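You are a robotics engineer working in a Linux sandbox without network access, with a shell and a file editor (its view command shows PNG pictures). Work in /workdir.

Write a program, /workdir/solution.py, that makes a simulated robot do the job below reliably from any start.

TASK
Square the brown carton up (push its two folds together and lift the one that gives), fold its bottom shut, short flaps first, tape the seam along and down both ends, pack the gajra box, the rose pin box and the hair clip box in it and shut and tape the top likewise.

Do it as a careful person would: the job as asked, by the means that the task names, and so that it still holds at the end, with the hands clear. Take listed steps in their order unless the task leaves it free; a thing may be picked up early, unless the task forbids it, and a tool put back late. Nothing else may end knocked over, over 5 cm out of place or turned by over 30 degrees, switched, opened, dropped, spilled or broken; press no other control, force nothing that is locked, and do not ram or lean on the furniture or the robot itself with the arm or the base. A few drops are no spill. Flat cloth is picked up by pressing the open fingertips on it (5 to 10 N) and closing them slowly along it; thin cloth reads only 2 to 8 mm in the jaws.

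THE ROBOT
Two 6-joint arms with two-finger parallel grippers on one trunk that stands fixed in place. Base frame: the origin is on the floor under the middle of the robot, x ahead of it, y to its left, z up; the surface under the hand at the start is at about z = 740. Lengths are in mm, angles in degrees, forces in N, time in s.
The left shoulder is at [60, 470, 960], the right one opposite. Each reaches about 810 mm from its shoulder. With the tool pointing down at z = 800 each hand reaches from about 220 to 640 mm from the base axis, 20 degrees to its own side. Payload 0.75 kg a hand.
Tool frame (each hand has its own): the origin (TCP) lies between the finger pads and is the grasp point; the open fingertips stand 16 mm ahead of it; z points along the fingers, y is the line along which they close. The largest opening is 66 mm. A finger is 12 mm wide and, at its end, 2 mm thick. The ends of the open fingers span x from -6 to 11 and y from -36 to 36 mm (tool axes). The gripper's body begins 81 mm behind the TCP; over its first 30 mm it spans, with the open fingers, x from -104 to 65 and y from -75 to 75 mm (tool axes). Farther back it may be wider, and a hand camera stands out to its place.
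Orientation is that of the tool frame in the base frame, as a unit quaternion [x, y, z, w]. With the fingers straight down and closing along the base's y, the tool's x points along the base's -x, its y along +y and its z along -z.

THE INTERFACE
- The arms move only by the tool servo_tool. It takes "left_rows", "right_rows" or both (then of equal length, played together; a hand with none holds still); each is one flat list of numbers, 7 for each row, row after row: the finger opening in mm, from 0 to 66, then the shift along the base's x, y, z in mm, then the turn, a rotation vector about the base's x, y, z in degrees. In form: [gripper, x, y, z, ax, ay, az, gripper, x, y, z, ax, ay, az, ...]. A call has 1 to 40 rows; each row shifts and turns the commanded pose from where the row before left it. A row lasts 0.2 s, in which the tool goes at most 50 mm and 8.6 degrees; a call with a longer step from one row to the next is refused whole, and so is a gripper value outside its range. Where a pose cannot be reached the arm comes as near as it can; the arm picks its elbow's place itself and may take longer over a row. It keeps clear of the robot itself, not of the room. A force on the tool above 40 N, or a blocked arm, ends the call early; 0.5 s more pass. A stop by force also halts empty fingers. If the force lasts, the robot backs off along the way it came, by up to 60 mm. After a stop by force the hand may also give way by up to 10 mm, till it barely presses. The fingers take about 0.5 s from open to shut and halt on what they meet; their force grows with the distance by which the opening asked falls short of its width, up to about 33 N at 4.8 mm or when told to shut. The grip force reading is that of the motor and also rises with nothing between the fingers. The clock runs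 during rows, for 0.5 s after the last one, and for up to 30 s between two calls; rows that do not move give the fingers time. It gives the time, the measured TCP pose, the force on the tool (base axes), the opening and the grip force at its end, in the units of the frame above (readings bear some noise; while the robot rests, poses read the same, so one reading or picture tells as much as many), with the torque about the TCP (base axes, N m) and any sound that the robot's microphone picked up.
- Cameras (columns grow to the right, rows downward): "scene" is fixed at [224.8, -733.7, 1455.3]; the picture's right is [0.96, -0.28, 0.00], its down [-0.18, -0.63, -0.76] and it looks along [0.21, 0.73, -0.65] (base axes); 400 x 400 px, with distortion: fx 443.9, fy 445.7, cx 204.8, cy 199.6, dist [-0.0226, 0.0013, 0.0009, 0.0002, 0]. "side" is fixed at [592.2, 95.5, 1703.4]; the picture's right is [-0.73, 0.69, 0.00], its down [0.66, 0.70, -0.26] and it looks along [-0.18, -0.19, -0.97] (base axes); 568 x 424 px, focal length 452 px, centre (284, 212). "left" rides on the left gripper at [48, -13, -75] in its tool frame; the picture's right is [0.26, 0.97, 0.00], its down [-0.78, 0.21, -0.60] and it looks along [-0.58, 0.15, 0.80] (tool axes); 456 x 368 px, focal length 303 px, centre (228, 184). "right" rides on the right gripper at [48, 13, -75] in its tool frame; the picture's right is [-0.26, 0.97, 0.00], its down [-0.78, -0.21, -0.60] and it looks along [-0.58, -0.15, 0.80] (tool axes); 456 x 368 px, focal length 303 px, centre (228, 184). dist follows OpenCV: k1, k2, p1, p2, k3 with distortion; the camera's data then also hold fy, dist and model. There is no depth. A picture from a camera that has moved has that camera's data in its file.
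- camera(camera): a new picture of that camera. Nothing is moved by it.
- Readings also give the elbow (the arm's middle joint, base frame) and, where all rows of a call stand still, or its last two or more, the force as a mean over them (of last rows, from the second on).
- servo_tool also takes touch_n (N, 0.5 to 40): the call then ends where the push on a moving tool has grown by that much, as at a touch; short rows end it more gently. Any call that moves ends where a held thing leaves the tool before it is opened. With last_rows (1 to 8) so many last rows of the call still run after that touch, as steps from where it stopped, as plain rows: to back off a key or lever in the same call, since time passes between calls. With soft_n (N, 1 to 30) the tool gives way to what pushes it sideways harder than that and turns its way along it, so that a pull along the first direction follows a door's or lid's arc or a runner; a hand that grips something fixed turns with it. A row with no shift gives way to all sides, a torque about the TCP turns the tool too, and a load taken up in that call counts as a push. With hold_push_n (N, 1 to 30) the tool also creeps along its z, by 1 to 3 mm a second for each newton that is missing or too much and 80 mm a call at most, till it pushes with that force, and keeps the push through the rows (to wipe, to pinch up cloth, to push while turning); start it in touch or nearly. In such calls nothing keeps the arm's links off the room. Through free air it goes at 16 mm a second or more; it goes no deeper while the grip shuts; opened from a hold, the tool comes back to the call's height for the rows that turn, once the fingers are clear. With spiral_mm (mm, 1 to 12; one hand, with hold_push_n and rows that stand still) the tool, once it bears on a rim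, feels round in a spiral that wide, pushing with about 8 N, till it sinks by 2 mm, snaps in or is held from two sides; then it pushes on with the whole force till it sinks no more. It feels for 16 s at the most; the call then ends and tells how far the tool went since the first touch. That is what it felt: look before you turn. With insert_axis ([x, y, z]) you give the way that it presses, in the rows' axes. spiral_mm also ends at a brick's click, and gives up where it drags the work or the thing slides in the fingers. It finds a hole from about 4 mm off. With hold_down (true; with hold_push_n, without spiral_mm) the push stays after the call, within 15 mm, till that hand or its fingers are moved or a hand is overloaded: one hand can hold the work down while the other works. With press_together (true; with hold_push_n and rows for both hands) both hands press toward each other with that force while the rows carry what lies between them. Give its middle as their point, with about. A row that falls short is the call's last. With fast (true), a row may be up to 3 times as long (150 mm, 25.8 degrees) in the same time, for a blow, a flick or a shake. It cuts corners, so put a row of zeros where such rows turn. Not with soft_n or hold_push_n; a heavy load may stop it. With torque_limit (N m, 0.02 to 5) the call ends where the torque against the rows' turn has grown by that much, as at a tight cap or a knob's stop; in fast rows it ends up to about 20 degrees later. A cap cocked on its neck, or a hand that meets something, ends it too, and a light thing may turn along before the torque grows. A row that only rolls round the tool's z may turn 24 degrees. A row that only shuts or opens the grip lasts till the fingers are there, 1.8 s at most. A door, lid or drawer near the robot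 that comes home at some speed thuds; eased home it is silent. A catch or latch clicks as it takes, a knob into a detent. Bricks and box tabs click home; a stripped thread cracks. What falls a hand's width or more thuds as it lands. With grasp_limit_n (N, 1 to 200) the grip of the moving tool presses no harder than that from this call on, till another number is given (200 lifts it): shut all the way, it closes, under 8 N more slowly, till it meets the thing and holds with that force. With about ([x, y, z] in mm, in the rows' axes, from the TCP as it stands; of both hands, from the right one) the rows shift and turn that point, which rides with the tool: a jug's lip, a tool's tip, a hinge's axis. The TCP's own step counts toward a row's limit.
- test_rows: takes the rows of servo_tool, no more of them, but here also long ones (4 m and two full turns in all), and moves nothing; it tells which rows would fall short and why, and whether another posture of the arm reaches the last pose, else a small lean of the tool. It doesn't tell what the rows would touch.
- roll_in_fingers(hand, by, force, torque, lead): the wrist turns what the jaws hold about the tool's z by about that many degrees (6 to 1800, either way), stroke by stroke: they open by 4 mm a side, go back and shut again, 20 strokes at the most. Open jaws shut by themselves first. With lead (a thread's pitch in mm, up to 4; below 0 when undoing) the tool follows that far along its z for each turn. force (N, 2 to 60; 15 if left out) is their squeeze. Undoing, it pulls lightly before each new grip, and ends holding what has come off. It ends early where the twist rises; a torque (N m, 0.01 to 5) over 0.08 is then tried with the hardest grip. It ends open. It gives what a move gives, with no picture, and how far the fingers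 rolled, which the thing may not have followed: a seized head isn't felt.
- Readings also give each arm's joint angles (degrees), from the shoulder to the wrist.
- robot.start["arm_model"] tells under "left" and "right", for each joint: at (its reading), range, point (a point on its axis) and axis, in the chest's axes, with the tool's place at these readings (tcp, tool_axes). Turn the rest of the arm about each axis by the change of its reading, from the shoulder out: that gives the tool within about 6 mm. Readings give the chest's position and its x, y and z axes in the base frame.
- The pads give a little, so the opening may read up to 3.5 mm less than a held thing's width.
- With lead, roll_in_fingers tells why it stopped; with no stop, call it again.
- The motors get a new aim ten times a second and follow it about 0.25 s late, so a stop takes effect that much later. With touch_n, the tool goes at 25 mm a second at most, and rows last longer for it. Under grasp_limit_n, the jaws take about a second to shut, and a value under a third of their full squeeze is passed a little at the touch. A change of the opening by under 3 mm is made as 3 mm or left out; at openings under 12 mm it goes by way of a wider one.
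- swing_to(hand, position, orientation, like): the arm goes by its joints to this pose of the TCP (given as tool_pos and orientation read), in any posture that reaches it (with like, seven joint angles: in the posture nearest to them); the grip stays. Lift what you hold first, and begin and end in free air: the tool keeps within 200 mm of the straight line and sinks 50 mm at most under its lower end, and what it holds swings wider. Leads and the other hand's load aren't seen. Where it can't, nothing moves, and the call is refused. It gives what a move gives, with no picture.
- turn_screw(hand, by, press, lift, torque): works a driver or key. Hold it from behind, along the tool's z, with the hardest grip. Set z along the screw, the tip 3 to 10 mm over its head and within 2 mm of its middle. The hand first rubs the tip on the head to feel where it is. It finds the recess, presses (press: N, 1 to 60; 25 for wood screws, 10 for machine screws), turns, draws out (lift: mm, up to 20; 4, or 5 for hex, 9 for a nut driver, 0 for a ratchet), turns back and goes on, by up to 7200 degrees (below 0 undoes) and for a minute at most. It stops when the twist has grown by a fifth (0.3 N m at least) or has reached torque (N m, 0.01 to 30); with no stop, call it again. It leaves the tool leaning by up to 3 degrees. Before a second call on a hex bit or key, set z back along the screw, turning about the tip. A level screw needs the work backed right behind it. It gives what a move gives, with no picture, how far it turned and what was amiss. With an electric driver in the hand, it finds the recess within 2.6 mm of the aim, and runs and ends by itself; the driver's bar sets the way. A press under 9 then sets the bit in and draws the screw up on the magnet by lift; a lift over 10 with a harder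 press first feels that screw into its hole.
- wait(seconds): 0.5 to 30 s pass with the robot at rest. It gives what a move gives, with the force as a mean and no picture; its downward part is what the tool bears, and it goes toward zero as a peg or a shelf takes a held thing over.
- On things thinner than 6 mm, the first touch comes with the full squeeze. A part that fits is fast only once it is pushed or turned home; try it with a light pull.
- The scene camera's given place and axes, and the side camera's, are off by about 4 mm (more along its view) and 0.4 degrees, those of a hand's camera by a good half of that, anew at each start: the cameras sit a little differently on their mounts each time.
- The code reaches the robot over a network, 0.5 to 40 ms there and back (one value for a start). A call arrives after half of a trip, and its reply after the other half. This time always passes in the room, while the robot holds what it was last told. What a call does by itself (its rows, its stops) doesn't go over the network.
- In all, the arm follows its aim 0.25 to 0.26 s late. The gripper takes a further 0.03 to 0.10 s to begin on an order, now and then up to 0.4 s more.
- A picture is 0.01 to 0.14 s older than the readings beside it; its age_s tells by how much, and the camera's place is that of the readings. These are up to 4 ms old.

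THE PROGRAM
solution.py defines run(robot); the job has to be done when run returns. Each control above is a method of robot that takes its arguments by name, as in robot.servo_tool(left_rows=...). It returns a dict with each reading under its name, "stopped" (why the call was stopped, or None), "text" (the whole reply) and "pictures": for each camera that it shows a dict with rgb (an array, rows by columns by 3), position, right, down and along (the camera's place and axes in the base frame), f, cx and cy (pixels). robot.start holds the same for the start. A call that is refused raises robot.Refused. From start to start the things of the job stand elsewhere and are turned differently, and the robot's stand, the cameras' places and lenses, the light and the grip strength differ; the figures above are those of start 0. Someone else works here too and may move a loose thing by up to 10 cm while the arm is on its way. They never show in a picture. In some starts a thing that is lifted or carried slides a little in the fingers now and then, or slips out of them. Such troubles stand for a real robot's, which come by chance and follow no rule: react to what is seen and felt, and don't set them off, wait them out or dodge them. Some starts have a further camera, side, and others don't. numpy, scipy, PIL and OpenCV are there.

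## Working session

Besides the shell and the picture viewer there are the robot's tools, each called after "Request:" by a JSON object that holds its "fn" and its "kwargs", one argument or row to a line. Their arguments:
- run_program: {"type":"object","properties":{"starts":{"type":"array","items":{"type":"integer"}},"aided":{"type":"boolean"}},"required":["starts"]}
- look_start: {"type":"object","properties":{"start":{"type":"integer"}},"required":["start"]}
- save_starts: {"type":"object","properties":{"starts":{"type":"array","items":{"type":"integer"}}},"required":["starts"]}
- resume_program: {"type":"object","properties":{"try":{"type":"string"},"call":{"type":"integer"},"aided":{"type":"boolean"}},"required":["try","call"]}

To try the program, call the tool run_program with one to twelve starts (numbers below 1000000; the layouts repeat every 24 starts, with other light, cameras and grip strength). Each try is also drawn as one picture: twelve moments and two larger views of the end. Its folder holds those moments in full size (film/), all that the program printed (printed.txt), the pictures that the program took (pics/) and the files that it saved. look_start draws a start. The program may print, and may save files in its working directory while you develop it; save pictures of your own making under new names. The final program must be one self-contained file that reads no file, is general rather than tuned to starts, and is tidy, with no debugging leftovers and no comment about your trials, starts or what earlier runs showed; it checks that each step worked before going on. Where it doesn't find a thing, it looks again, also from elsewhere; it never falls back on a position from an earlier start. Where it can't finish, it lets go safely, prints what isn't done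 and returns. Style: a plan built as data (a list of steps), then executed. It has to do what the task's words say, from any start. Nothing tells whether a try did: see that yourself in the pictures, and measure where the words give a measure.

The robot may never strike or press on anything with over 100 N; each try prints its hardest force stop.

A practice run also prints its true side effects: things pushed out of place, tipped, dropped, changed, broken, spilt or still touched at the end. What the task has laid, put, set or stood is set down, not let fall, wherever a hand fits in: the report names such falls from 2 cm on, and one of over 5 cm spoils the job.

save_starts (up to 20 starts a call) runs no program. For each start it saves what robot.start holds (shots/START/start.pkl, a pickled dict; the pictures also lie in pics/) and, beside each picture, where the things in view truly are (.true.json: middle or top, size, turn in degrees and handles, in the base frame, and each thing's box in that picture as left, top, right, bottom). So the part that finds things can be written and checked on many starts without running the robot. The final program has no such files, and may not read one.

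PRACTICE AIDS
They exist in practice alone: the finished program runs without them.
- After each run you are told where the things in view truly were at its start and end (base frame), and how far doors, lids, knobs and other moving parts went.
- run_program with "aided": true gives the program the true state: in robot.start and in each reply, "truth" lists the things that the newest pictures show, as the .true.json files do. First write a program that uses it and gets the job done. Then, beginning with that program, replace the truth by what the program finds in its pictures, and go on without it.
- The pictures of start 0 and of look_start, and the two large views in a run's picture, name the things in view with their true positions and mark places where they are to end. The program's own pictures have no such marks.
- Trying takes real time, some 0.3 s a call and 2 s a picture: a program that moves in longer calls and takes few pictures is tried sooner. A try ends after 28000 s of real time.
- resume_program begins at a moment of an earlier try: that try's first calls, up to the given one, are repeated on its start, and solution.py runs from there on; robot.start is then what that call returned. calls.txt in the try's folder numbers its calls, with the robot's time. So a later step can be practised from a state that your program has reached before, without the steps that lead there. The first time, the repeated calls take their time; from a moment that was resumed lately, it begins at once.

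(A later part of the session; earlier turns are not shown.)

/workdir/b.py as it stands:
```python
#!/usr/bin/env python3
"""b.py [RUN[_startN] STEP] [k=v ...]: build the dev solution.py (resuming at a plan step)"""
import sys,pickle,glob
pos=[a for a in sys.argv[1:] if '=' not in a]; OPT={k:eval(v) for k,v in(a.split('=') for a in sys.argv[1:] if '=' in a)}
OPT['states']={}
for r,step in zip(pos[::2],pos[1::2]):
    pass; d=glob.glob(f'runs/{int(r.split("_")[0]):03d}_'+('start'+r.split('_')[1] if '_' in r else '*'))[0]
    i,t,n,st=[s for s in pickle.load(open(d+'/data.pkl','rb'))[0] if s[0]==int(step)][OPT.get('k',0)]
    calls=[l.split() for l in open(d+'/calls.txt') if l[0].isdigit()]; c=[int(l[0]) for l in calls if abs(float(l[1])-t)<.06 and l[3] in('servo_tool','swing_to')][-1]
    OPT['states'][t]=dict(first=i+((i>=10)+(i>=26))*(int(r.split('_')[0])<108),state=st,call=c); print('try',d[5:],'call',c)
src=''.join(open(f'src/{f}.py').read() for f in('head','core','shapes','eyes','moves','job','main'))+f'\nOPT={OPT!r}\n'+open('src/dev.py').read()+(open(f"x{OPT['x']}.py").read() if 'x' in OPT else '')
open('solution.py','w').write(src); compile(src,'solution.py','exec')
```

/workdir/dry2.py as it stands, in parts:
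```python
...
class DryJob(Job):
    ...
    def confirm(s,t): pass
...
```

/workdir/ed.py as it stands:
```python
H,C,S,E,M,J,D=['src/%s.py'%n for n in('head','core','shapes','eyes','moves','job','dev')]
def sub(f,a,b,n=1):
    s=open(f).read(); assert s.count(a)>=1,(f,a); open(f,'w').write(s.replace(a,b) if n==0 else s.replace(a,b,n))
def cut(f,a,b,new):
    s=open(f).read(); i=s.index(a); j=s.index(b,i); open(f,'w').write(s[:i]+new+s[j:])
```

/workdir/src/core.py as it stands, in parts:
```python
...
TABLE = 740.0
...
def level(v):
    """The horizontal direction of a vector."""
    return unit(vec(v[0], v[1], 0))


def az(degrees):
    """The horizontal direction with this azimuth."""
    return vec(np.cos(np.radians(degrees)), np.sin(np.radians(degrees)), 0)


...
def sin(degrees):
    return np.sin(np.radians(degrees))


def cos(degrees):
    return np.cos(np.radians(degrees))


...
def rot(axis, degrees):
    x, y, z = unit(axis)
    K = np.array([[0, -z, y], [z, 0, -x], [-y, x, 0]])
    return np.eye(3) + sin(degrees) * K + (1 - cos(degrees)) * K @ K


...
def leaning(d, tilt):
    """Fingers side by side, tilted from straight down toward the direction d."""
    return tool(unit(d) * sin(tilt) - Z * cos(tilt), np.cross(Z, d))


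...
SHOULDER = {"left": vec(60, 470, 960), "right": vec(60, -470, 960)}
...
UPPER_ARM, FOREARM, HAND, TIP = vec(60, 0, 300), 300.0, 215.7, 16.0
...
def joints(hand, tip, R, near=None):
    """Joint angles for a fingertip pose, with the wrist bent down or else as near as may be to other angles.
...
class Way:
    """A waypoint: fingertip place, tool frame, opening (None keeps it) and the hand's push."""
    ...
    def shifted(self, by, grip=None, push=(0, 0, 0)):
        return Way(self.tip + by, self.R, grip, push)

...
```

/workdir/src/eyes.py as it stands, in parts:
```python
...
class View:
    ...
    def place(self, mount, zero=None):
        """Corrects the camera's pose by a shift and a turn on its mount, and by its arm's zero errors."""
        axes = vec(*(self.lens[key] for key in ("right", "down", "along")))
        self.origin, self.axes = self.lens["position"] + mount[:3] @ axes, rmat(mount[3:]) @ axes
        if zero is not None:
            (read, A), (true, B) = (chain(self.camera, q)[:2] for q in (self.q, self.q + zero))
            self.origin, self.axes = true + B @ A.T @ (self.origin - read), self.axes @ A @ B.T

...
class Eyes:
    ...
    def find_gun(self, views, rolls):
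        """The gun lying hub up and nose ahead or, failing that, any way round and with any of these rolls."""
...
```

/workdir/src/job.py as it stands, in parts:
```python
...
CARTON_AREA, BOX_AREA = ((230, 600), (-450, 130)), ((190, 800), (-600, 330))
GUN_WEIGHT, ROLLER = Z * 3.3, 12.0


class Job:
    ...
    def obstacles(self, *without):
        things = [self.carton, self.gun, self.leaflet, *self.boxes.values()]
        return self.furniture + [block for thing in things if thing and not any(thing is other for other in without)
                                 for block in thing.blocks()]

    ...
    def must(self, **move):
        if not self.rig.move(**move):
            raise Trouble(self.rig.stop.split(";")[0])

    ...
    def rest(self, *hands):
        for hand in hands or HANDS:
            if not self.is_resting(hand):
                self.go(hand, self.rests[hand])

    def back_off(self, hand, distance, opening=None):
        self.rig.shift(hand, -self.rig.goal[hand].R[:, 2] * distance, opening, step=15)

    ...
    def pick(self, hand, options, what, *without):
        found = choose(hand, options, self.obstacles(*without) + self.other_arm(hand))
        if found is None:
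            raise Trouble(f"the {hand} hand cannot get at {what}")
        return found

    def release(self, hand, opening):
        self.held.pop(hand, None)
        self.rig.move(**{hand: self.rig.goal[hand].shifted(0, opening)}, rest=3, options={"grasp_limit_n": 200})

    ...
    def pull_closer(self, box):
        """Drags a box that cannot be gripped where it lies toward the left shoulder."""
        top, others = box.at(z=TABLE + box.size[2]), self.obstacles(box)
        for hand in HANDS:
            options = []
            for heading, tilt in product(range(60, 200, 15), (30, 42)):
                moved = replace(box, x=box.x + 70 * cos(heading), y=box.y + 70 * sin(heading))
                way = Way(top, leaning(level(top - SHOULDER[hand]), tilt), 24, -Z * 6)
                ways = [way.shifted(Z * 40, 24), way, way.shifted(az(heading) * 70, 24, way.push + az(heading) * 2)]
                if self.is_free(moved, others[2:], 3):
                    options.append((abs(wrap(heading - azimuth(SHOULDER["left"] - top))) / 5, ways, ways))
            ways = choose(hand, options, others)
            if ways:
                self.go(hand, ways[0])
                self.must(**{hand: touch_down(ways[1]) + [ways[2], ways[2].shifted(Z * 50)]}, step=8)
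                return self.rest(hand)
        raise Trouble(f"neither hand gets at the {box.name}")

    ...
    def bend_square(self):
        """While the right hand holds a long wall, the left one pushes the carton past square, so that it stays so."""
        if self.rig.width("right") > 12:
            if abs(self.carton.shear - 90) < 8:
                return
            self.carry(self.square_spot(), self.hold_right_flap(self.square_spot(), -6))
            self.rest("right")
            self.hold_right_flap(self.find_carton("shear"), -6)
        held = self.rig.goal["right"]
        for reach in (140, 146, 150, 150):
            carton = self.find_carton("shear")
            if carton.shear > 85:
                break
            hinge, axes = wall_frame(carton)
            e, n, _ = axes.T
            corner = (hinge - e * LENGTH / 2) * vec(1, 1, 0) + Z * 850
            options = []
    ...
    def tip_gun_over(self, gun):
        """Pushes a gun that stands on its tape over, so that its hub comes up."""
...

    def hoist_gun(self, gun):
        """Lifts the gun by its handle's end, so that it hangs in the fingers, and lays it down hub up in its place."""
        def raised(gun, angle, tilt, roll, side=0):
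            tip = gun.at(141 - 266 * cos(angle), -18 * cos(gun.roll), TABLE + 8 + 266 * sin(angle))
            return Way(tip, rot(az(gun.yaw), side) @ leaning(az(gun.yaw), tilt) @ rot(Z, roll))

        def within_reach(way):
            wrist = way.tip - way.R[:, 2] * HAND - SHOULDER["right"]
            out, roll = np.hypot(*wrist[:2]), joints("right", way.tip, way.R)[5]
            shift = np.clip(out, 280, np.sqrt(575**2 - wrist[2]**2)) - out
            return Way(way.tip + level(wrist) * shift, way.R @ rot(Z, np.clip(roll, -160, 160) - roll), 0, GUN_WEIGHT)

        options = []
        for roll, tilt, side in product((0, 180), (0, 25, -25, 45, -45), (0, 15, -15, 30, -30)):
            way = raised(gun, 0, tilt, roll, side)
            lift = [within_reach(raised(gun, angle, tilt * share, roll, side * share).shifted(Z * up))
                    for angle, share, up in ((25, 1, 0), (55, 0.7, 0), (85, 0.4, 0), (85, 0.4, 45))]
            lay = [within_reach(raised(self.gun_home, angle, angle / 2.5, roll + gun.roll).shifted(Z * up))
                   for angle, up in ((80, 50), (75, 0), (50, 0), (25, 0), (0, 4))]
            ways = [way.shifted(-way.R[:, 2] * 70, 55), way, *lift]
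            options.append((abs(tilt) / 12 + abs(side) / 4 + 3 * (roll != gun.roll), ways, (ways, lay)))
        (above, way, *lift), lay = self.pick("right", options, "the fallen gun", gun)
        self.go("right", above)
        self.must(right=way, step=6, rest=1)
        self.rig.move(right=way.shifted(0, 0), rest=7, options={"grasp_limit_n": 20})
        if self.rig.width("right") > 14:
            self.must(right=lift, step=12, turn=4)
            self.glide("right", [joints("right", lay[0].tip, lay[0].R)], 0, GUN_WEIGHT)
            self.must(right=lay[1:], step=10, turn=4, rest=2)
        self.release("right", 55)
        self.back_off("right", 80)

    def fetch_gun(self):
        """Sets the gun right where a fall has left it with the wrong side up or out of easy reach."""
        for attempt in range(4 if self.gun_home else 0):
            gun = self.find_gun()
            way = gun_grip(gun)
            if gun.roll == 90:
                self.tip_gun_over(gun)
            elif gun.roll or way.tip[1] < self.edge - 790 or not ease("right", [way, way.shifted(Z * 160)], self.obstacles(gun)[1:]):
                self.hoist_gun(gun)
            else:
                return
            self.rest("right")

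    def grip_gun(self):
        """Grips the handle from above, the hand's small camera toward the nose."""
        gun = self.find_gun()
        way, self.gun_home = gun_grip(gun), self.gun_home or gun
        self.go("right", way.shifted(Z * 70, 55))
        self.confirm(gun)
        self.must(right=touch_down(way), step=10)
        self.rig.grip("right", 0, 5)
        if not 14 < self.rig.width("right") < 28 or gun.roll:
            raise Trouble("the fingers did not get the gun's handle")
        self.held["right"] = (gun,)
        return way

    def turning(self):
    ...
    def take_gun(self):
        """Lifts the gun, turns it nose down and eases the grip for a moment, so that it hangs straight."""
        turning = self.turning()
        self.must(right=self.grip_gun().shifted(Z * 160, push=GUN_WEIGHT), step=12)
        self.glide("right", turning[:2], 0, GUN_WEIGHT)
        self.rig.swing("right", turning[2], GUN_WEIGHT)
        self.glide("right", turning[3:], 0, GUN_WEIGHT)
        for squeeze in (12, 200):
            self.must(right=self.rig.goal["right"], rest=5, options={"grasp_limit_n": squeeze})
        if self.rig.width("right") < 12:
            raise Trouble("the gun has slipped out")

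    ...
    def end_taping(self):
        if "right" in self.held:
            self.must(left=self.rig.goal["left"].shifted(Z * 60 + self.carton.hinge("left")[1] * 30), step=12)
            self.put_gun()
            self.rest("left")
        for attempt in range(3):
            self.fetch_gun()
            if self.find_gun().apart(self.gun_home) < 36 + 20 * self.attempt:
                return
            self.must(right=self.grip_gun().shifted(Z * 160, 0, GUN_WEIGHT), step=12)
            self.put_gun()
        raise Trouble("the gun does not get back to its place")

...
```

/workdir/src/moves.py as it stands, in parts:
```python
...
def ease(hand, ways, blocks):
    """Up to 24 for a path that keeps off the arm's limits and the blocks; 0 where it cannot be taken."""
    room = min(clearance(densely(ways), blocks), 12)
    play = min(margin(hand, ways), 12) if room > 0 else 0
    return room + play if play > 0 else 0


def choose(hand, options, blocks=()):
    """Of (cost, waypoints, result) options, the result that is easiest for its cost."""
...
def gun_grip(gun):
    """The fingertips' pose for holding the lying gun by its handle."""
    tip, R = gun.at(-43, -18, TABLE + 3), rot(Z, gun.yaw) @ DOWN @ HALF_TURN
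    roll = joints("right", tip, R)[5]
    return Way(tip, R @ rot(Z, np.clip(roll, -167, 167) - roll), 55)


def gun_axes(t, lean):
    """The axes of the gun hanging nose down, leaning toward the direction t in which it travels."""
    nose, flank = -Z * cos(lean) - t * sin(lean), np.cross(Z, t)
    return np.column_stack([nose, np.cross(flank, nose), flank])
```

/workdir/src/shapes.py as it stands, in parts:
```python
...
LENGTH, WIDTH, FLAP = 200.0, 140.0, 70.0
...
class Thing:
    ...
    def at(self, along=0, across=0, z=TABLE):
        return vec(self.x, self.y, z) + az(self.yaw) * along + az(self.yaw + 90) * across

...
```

```bash
cd /workdir && cat > e51.py <<'EOF'
from ed import *
cut(J,'    def hoist_gun(self, gun):','        options = []\n        for roll, tilt, side in product((0, 180), (0, 25','''    def hoist_gun(self, gun):
        """Lifts the gun by its handle's end, so that it hangs in the fingers, and lays it down hub up in its place.
        Returns whether the hand could get at it."""
        def raised(gun, angle, tilt, roll, side=0):
            pad = gun.at(141 - 266 * cos(angle), -18 * cos(gun.roll), TABLE + 29 + 266 * sin(angle))
            R = rot(az(gun.yaw), side) @ leaning(az(gun.yaw), tilt) @ rot(Z, roll)
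            return Way(pad + R[:, 2] * 21, R)

''')
sub(J,'''within_reach(raised(gun, angle''','''with_gun(raised(gun, angle''')
sub(J,'''within_reach(raised(self.gun_home''','''with_gun(raised(self.gun_home''')
sub(J,'''        (above, way, *lift), lay = self.pick("right", options, "the fallen gun", gun)
''','''        found = choose("right", options, self.obstacles(gun))
        if not found:
            return False
        (above, way, *lift), lay = found
''')
sub(J,'''        self.release("right", 55)
        self.back_off("right", 80)

    def fetch_gun''','''        self.release("right", 55)
        self.back_off("right", 80)
        return True

    def fetch_gun''')
cut(J,'''            way = gun_grip(gun)
            if gun.roll == 90:''','''            self.rest("right")

    def grip_gun''','''            way = gun_grip(gun)
            handy = way.tip[1] > self.edge - 790 and ease("right", [way, way.shifted(Z * 40)], self.obstacles(gun)[1:])
            if gun.roll == 90:
                self.tip_gun_over(gun)
            elif (handy and not gun.roll) or not self.hoist_gun(gun):
                return
''')
cut(J,'''    def grip_gun(self):''','''        gun = self.find_gun()
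        way, self.gun_home''','''    def lift_gun(self):
        """Grips the handle from above, the hand's small camera toward the nose, and lifts the gun."""
''')
sub(J,'''        self.held["right"] = (gun,)
        return way
''','''        self.held["right"] = (gun,)
        self.must(right=with_gun(way.shifted(Z * 160)), step=12)
''')
sub(J,'''        self.must(right=self.grip_gun().shifted(Z * 160, push=GUN_WEIGHT), step=12)
''','''        self.lift_gun()
''')
sub(J,'''            self.must(right=self.grip_gun().shifted(Z * 160, 0, GUN_WEIGHT), step=12)
''','''            self.lift_gun()
''')
sub(J,'GUN_WEIGHT, ROLLER = Z * 3.3, 12.0\n','')
sub(M,'''def gun_axes(t, lean):''','''def with_gun(way):
    """The nearest waypoint that the right arm reaches while it carries the gun."""
    wrist = way.tip - way.R[:, 2] * HAND - SHOULDER["right"]
    out, roll = np.hypot(*wrist[:2]), joints("right", way.tip, way.R)[5]
    shift = np.clip(out, 280, np.sqrt(575**2 - wrist[2]**2)) - out
    return Way(way.tip + level(wrist) * shift, way.R @ rot(Z, np.clip(roll, -160, 160) - roll), 0, GUN_WEIGHT)


def gun_axes(t, lean):''')
EOF
python3 e51.py; cat src/shapes.py
```

```text
# ---------------------------------------------------------------- the things

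BOXES = {"gajra box": vec(125, 52, 36), "hair clip box": vec(85, 50, 34), "rose pin box": vec(105, 45, 30)}
CARD = 3.5
LENGTH, WIDTH, FLAP = 200.0, 140.0, 70.0
SIDES, SHORT = ("near", "right", "far", "left"), ("near", "far")
SIGNS = np.array([(1, 1), (1, -1), (-1, -1), (-1, 1)])


def quad(middle, a, b):
    return middle + SIGNS[:, :1] * a + SIGNS[:, 1:] * b


class Block:
    """A solid cuboid."""

    def __init__(self, centre, R, size):
        self.centre, self.R, self.half = np.asarray(centre, float), R, np.asarray(size, float) / 2

    def distance(self, points):
        beyond = np.abs((points - self.centre) @ self.R) - self.half
        return np.linalg.norm(np.maximum(beyond, 0), axis=-1) + np.minimum(beyond.max(axis=-1), 0)

    def faces(self):
        a = (self.R * self.half).T
        return np.array([quad(self.centre + s * a[i], a[i - 1], a[i - 2]) for i in range(3) for s in (1, -1)])


@dataclass
class Thing:
    """Something whose middle is at x, y and whose long side has the azimuth yaw."""
    x: float
    y: float
    yaw: float

    def at(self, along=0, across=0, z=TABLE):
        return vec(self.x, self.y, z) + az(self.yaw) * along + az(self.yaw + 90) * across

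    def block(self, along, across, low, size):
        return Block(self.at(along, across, low + size[2] / 2), rot(Z, self.yaw), size)

    def faces(self):
        return np.concatenate([block.faces() for block in self.blocks()])

    def colour(self):
        return {Gun: "red", Nose: "tape", Carton: "carton"}.get(type(self)) or self.name

    def patches(self, eye):
        """Its colours with their faces, as seen from a place; each hides the later ones."""
        return [(self.colour(), self.faces())]

    def corners(self):
        return self.faces().reshape(-1, 3)

    def apart(self, other):
        """Roughly how far, in mm, this pose is from another."""
        return np.hypot(self.x - other.x, self.y - other.y) + abs(wrap(self.yaw - other.yaw, 180))


@dataclass
class Box(Thing):
    name: str
    size: np.ndarray
    foot: float = TABLE

    def blocks(self):
        return [self.block(0, 0, self.foot, self.size)]


@dataclass
class Gun(Thing):
    """The tape gun, its nose toward yaw. Roll is 0 where it lies hub up, 90 standing on the tape and 180 hub down."""
    roll: int = 0

    def axes(self):
        return rot(Z, self.yaw) @ rot(Y, {0: 0, 90: -21, 180: -4}[self.roll]) @ rot(X, -self.roll)

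    def point(self, *local):
        return self.at(z=TABLE + 29 + 20 * sin(self.roll)) + vec(*local) @ self.axes().T

    def apart(self, other):
        return np.hypot(self.x - other.x, self.y - other.y) + abs(wrap(self.yaw - other.yaw)) + abs(self.roll - other.roll)

    def blocks(self):
        parts = (((-89, -18, 0), (128, 22, 36)), ((35, 8.5, 0), (104, 104, 58)), ((115, -35, 0), (76, 56, 56)))
        return [Block(self.point(*centre), self.axes(), size) for centre, size in parts]

    def patches(self, eye):
        side = np.sign((eye - self.point(0, 0, 0)) @ self.axes()[:, 2])
        ring, axle = np.array([az(a) for a in range(0, 390, 30)]), vec(35, 8.5, 2)
        disc = np.array([[ring[0], *ring[i:i + 3]] for i in range(0, 12, 2)])
        band = np.array([[a + Z, b + Z, b - Z, a - Z] for a, b in zip(ring, ring[1:])])
        hub, roll = axle + disc * 38 + Z * 25 * side, axle + np.r_[band, disc + Z * side] * (54, 54, 24)
        plate = [(None, self.point([(-45, -40, -27), (-45, 8, -27), (55, 28, -27), (155, -58, -27)]))]
        return plate * int(side < 0) + [("red", np.r_[self.blocks()[0].faces(), self.point(*hub)]), ("tape", self.point(*roll))]


@dataclass
class Nose(Thing):
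    """The taped nose of the hanging gun. It travels toward yaw and the handle leans that way. The roller lies aside
    to the left of x, y, z, and the nose is swung to the left."""
    z: float
    lean: float
    aside: float = 0.0
    swing: float = 0.0

    def axes(self):
        return gun_axes(az(self.yaw), self.lean) @ rot(Y, -self.swing)

    def faces(self):
        rim = np.array([vec(-100, 5, 0)] + [az(a) * 12.5 for a in range(-85, 96, 30)] + [vec(-100, 15, 0)])
        band = np.array([[a + Z * 24, b + Z * 24, b - Z * 24, a - Z * 24] for a, b in zip(rim, rim[1:])])
        return self.at(0, self.aside, self.z) + band @ self.axes().T


class Leaflet(Thing):
    """The leaning sheet, given by the middle of its foot, with yaw pointing to its back."""

    def blocks(self):
        R = rot(Z, self.yaw) @ rot(Y, 36)
        return [Block(self.at() + R @ vec(60, 0, 164), R, (120, 420, 328))]


@dataclass
class Carton(Thing):
    """The carton: lying, standing bottom up on its top flaps, or upright. Shear is the angle between its walls.
    Standing, its yaw points to the robot, and the last four tell how far the upper flaps are folded in."""
    stance: str = "lying"
    shear: float = 2.0
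    near: float = 0.0
    right: float = 0.0
    far: float = 0.0
    left: float = 0.0

    def is_open(self):
        return self.stance != "lying" or self.shear > 35

    def frame(self):
        """Its middle, and the directions of the long walls, the short walls and the tube."""
        e = az(self.yaw)
        if self.stance == "lying":
            n, z = Z, TABLE + CARD + WIDTH / 2 * sin(self.shear)
        else:
            n, z = np.cross(Z, e), TABLE + (116 if self.stance == "bottom up" else 52.5)
        return vec(self.x, self.y, z), e, e * cos(self.shear) + n * sin(self.shear), np.cross(e, n)

    def hinge(self, side, end=1):
        """The middle of a flap's crease and the outward normal of its wall."""
        middle, e, s, k = self.frame()
        sign = 1 if side in ("near", "right") else -1
        if side in SHORT:
            return middle + e * sign * LENGTH / 2 + k * end * 42, np.cross(s, k) * sign
        return middle + s * sign * WIDTH / 2 + k * end * 45.5, np.cross(k, e) * sign

    def top(self):
        """The height of the shut long flaps."""
        return self.hinge("left")[0][2] + CARD

    def faces(self):
        k, faces = self.frame()[3], []
        for side in SIDES:
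            (upper, out), lower = self.hinge(side), self.hinge(side, -1)[0]
            along = np.cross(k, out) * (WIDTH if side in SHORT else LENGTH) / 2
            faces.append(quad((upper + lower) / 2 + out * CARD, along * 1.03, (upper - lower) / 2))
            for end, crease, angle in ((1, upper, getattr(self, side)), (-1, lower, 90 * (self.stance == "upright"))):
                up, face = k * end * cos(angle) - out * sin(angle), out * cos(angle) + k * end * sin(angle)
                faces.append(quad(crease + up * FLAP / 2 + face * CARD * 0.7, along, up * FLAP / 2))
        return np.array(faces)

    def corners(self):
        if self.shear > 5:
            return super().corners()
        profile = ((-170, 0), (30, 0), (170, 5), (170, 12), (-30, 12), (-170, 7))
        return np.array([self.at(along, across, TABLE + z) for along, z in profile for across in (-116, 116)])

    def blocks(self):
        R = rot(Z, self.yaw)
        corners = self.corners() @ R
        low, high = corners.min(axis=0), corners.max(axis=0)
        return [Block(R @ (low + high) / 2, R, high - low)]


def hand_points(opening):
    """Points on the outside of a gripper, from the fingertips in the tool's axes."""
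    points = [(x, side * (opening / 2 + 2 + 0.31 * d), -d) for d in (0, 15, 30, 48, 65)
              for x in (-6 - 0.34 * d, 0, 6 + 0.43 * d) for side in (1, -1)]
    points += [(x, y, -d) for d in (88, 111) for x in (-33, 0, 33) for y in (-75, -38, 0, 38, 75)]
    points += [(65, y, -d) for d in (81, 111) for y in (-25, 0, 25)]
    points += [(x, y, -d) for d in (111, 151) for x in (-55, -108) for y in (-22, 22)]
    points += [(x, y, -d) for d in (165, 216) for x, y in 28 * SIGNS]
    return np.array(points)


def arm_blocks(hand, q):
    """A gripper's fingers, body and cameras, its wrist and its forearm."""
    tip, R, places, axes = chain(hand, q)
    parts = (((3, 0, -45), (50, 60, 70)), ((0, 0, -100), (66, 150, 26)), ((50, 0, -96), (32, 50, 32)),
             ((-80, 0, -131), (56, 46, 42)), ((0, 0, -175), (60, 60, 130)))
    along = unit(places[3] - places[2])
    return [Block(tip + R @ centre, R, size) for centre, size in parts] + [
        Block((places[2] + places[3]) / 2, tool(along, axes[4]), (60, 70, FOREARM + 40))]
```

```bash
cd /workdir && cat dry2.py
```

```text
#!/usr/bin/env python3
"""dry2.py [layouts...] [last=N]: kinematic dry run of the plan with perfect vision"""
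import sys,pickle,glob,time,traceback,lay
exec(''.join(open(f'src/{f}.py').read() for f in('head','core','shapes','eyes','moves','job','main')))
np.set_printoptions(precision=0,suppress=True,linewidth=200)
TAB={0:(208,224,602,-186),1:(250,175,652,-228),2:(255,270,637,-227),3:(208,224,602,-180),4:(208,220,566,-183),5:(255,118,651,-280),6:(252,271,642,-135),7:(255,272,619,-130),8:(208,224,596,-180),9:(250,224,622,-145),10:(254,273,650,-125),11:(255,221,638,-153),12:(255,272,649,-130),13:(250,266,650,-120),14:(206,224,538,-96),15:(254,271,635,-196),16:(208,273,598,-135),17:(303,219,678,-230),18:(250,220,616,-110),19:(253,270,597,-108),20:(255,268,637,-135),21:(250,267,622,-60),22:(206,222,606,-183),23:(255,272,656,-155)}
OPT={k:eval(v) for k,v in(a.split('=') for a in sys.argv[1:] if '=' in a)}
NOTE=[]; V=OPT.get('v',0)
class Bot:
    def __init__(s,d): s.start=pickle.load(open(f'shots/{d}/start.pkl','rb'))
class DryRig(Rig):
    held=3.5
    def pose(s,h): return (s.goal[h].tip,s.goal[h].R) if h in s.goal else Rig.pose(s,h)
    def angles(s,h): return s.q[h] if h in s.q else Rig.angles(s,h)
    def width(s,h): return max(s.goal[h].grip,s.held)
    def force(s,h): return -s.goal[h].push
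    def move(s,step=30,turn=6,rest=0,free=False,options=None,**paths):
        for h,ws in paths.items():
            ws=ws if isinstance(ws,list) else [ws]; m=margin(h,[s.goal[h]]+ws,s.q[h]); q0=s.q[h]
            for w in s.subdivide({h:ws},step,turn): s.command(h,w[h]); last=w[h]
            s.goal[h]=last
            if not free: s.lastmove=last.tip
            fr=[f for f in traceback.extract_stack() if f.name not in('must','move','go','glide','rest','shift','grip','pinch','release','back_off','roll')][-1]
            if m<OPT.get('m',0): NOTE.append(f'{fr.name}:{h[0]}{"~" if free else ""}{m:.0f}'+(f' {q0}->{s.q[h]}' if V else ''))
            c=clearance(ws,JOB.obstacles(JOB.carton,*JOB.boxes.values(),JOB.gun)[1:],66)
            if c<0: NOTE.append(f'{fr.name}:{h[0]} hits {c:.0f}')
        return True
    def swing(s,h,q,push=0): s.q[h]=q; s.goal[h]=Way(*chain(h,q)[:2],s.goal[h].grip)
_route=route
def route(hand,first,last,blocks,opening,load=None):
    st=_route(hand,first,last,blocks,opening,load); c=clearance([Way(*chain(hand,q)[:2]) for q in joint_path(hand,st)],blocks,opening,load)
    if c<0: NOTE.append(f'{[f for f in traceback.extract_stack() if f.name not in("route","go","rest")][-1].name}:{hand[0]} route {c:.0f}')
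    return st
class DryJob(Job):
    def find_box(s,n,*a): s.rig.held=BOXES[n][1]; return s.boxes[n]
    def find_gun(s,*a): s.rig.held=21; return s.gun
    def pinch(s,h,surely=1): s.rig.held=3.5; Job.pinch(s,h)
    def confirm(s,t): pass
    def find_flaps(s): return s.carton
    def take_box(s,h,n,c): s.rig.held=BOXES[n][1]; return Job.take_box(s,h,n,c)
    def find_carton(s,*k,**ch):
        if s.carton.stance=='lying' and s.carton.shear==55: s.carton.shear=OPT.get('sh',48)
        return s.carton
    def roll_top(s,*a): t=s.gun_hold.tip.copy(); lag=s.rig.lag; s.rig.lag=lambda h:Z*20; Job.roll_top(s,*a); s.rig.lag=lag; s.gun_hold.tip=t; return 9
    def roll_wall(s,end,aside): Job.roll_wall(s,end,aside); return 9
    def must(s,**k): s.rig.rips+=1; Job.must(s,**k)
    def calibrate(s):
        near = sorted(s.boxes.values(), key=lambda box: box.x)[:2]
        targets = {"left": (near[0].at() + near[1].at() + s.carton.at(-120)) / 3, "right": s.carton.at(-30)}
        for h in HANDS: s.look_round(h,targets[h])
    def pull_closer(s,b):
        Job.pull_closer(s,b); NOTE.append('pull'); b.x,b.y,_=s.rig.lastmove
def dry(n):
    global JOB
    T=lay.layout(n); job=JOB=DryJob(Bot(n)); job.rig=job.eyes.rig=DryRig(job.rig.robot); job.rig.reading=dict(job.rig.reading,heard='rip '*12)
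    job.eyes.close_look=lambda h,t:t; job.eyes.views=lambda:[]; job.eyes.view=lambda c:None; job.eyes.sight_along=lambda c:(lambda n:replace(n,swing=OPT.get('sw',0)*(n.z>c.hinge('left')[0][2]+44),aside=3.3*OPT.get('sw',0)*(n.z>c.hinge('left')[0][2]+44)))
    job.front,job.edge,lx,ly=TAB[n]; job.leaflet=Leaflet(lx,ly,0)
    for b in BOXES: job.boxes[b]=Box(*T[b]['centre'][:2],T[b]['yaw'],b,BOXES[b])
    g=T.get('red tape gun'); job.gun=Gun(*g['centre'][:2],g['yaw']) if g else Gun(job.front+200,job.edge-690,2)
    t=T['brown carton left wall']; u=np.cross(Z,-vec(*t['axis'])); c=vec(*t['pivot'])-u*30; job.carton=Carton(c[0],c[1],wrap(azimuth(u)+90,180)-90)
    job.furniture=[Block((job.front+400,job.edge-600,TABLE-50),np.eye(3),(800,1200,100)),Block((20,0,780),np.eye(3),(320,1200,120))]
    job.rest()
    t0=time.time(); out=[]
    for i,(step,*args) in list(enumerate(s for _,st in PLAN for s in st))[1:OPT.get('last',99)+1]:
        NOTE.clear(); t1=time.time()
        try: getattr(job,step.__name__)(*args)
        except Exception as e:
            out.append(f'{i} FAIL {e!r}'); 
            if not isinstance(e,Trouble): traceback.print_exc()
            break
        if time.time()-t1>8: NOTE.append(f'{time.time()-t1:.0f}s')
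        if NOTE and i>=OPT.get('first',0): out.append(f'{i} '+', '.join(NOTE))
    print(f'L{n} ({time.time()-t0:.0f}s)',' | '.join(out),flush=True)
if __name__=='__main__':
    from multiprocessing import Pool
    Pool(2).map(dry,[int(a) for a in sys.argv[1:] if '=' not in a] or range(24),1)
```

```bash
cd /workdir && cat > e52.py <<'EOF'
from ed import *
sub(S,'LENGTH, WIDTH, FLAP = 200.0, 140.0, 70.0\n','LENGTH, WIDTH, FLAP = 200.0, 140.0, 70.0\nGUN_WEIGHT, ROLLER = Z * 3.3, 12.0\n')
sub('dry2.py','    def confirm(s,t): pass\n','''    def confirm(s,t): pass
    def squeeze_open(s):
        global any
        any=lambda g:[next(g),True][1]
        try: Job.squeeze_open(s)
        finally: del any
''')
EOF
python3 e52.py; OMP_NUM_THREADS=1 timeout 550 ./dry2.py 0 5 14 17 21 22
```

```text
L0 (6s) 3 pull | 5 FAIL StopIteration()
L14 (3s) 5 FAIL StopIteration()
L5 (11s) 3 pull, pull, 9s | 5 FAIL StopIteration()
L17 (3s) 3 pull | 5 FAIL StopIteration()
L21 (4s) 5 FAIL StopIteration()
L22 (6s) 5 FAIL StopIteration()Traceback (most recent call last):
  File "/workdir/./dry2.py", line 71, in dry
    try: getattr(job,step.__name__)(*args)
         ~~~~~~~~~~~~~~~~~~~~~~~~~~^^^^^^^
  File "/workdir/./dry2.py", line 42, in squeeze_open
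    try: Job.squeeze_open(s)
         ~~~~~~~~~~~~~~~~^^^
  File "<string>", line 1378, in squeeze_open
  File "<string>", line 1000, in go
  File "<string>", line 978, in obstacles
  File "/workdir/./dry2.py", line 41, in <lambda>
    any=lambda g:[next(g),True][1]
                  ~~~~^^^
StopIteration
Traceback (most recent call last):
  File "/workdir/./dry2.py", line 71, in dry
    try: getattr(job,step.__name__)(*args)
         ~~~~~~~~~~~~~~~~~~~~~~~~~~^^^^^^^
  File "/workdir/./dry2.py", line 42, in squeeze_open
    try: Job.squeeze_open(s)
         ~~~~~~~~~~~~~~~~^^^
  File "<string>", line 1378, in squeeze_open
  File "<string>", line 1000, in go
  File "<string>", line 978, in obstacles
  File "/workdir/./dry2.py", line 41, in <lambda>
    any=lambda g:[next(g),True][1]
                  ~~~~^^^
StopIteration
Traceback (most recent call last):
  File "/workdir/./dry2.py", line 71, in dry
    try: getattr(job,step.__name__)(*args)
         ~~~~~~~~~~~~~~~~~~~~~~~~~~^^^^^^^
  File "/workdir/./dry2.py", line 42, in squeeze_open
    try: Job.squeeze_open(s)
         ~~~~~~~~~~~~~~~~^^^
  File "<string>", line 1378, in squeeze_open
  File "<string>", line 1000, in go
  File "<string>", line 978, in obstacles
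  File "/workdir/./dry2.py", line 41, in <lambda>
    any=lambda g:[next(g),True][1]
                  ~~~~^^^
StopIteration
Traceback (most recent call last):
  File "/workdir/./dry2.py", line 71, in dry
    try: getattr(job,step.__name__)(*args)
         ~~~~~~~~~~~~~~~~~~~~~~~~~~^^^^^^^
  File "/workdir/./dry2.py", line 42, in squeeze_open
    try: Job.squeeze_open(s)
         ~~~~~~~~~~~~~~~~^^^
  File "<string>", line 1378, in squeeze_open
  File "<string>", line 1000, in go
  File "<string>", line 978, in obstacles
  File "/workdir/./dry2.py", line 41, in <lambda>
    any=lambda g:[next(g),True][1]
                  ~~~~^^^
StopIteration
Traceback (most recent call last):
  File "/workdir/./dry2.py", line 71, in dry
    try: getattr(job,step.__name__)(*args)
         ~~~~~~~~~~~~~~~~~~~~~~~~~~^^^^^^^
  File "/workdir/./dry2.py", line 42, in squeeze_open
    try: Job.squeeze_open(s)
         ~~~~~~~~~~~~~~~~^^^
  File "<string>", line 1378, in squeeze_open
  File "<string>", line 1000, in go
  File "<string>", line 978, in obstacles
  File "/workdir/./dry2.py", line 41, in <lambda>
    any=lambda g:[next(g),True][1]
                  ~~~~^^^
StopIteration
Traceback (most recent call last):
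  File "/workdir/./dry2.py", line 71, in dry
    try: getattr(job,step.__name__)(*args)
         ~~~~~~~~~~~~~~~~~~~~~~~~~~^^^^^^^
  File "/workdir/./dry2.py", line 42, in squeeze_open
    try: Job.squeeze_open(s)
         ~~~~~~~~~~~~~~~~^^^
  File "<string>", line 1378, in squeeze_open
  File "<string>", line 1000, in go
  File "<string>", line 978, in obstacles
  File "/workdir/./dry2.py", line 41, in <lambda>
    any=lambda g:[next(g),True][1]
                  ~~~~^^^
StopIteration
```

```bash
cd /workdir && python3 - <<'EOF'
from ed import *
cut('dry2.py','    def squeeze_open(s):','    def find_flaps','')
sub('dry2.py',"for f in('head','core','shapes','eyes','moves','job','main')))","for f in('head','core','shapes','eyes','moves','job','main')).replace('rest=3) > 4:','rest=3) > -99:'))")
EOF
OMP_NUM_THREADS=1 timeout 550 ./dry2.py 0 5 14 17 21 22 2>&1 | tail -20
```

```text
L5 (20s) 3 pull, pull
L0 (22s) 3 pull
L17 (10s) 3 pull | 19 pack:r~-4 | 21 pack:r~-4 | 23 pack:r~-4
L14 (20s) 
L21 (12s) 
L22 (24s) 
```

```bash
cd /workdir && mkdir -p bak/s112 && cp src/*.py bak/s112/ && ./b.py cap=7 cap1=4
```

```text
(no output)
```

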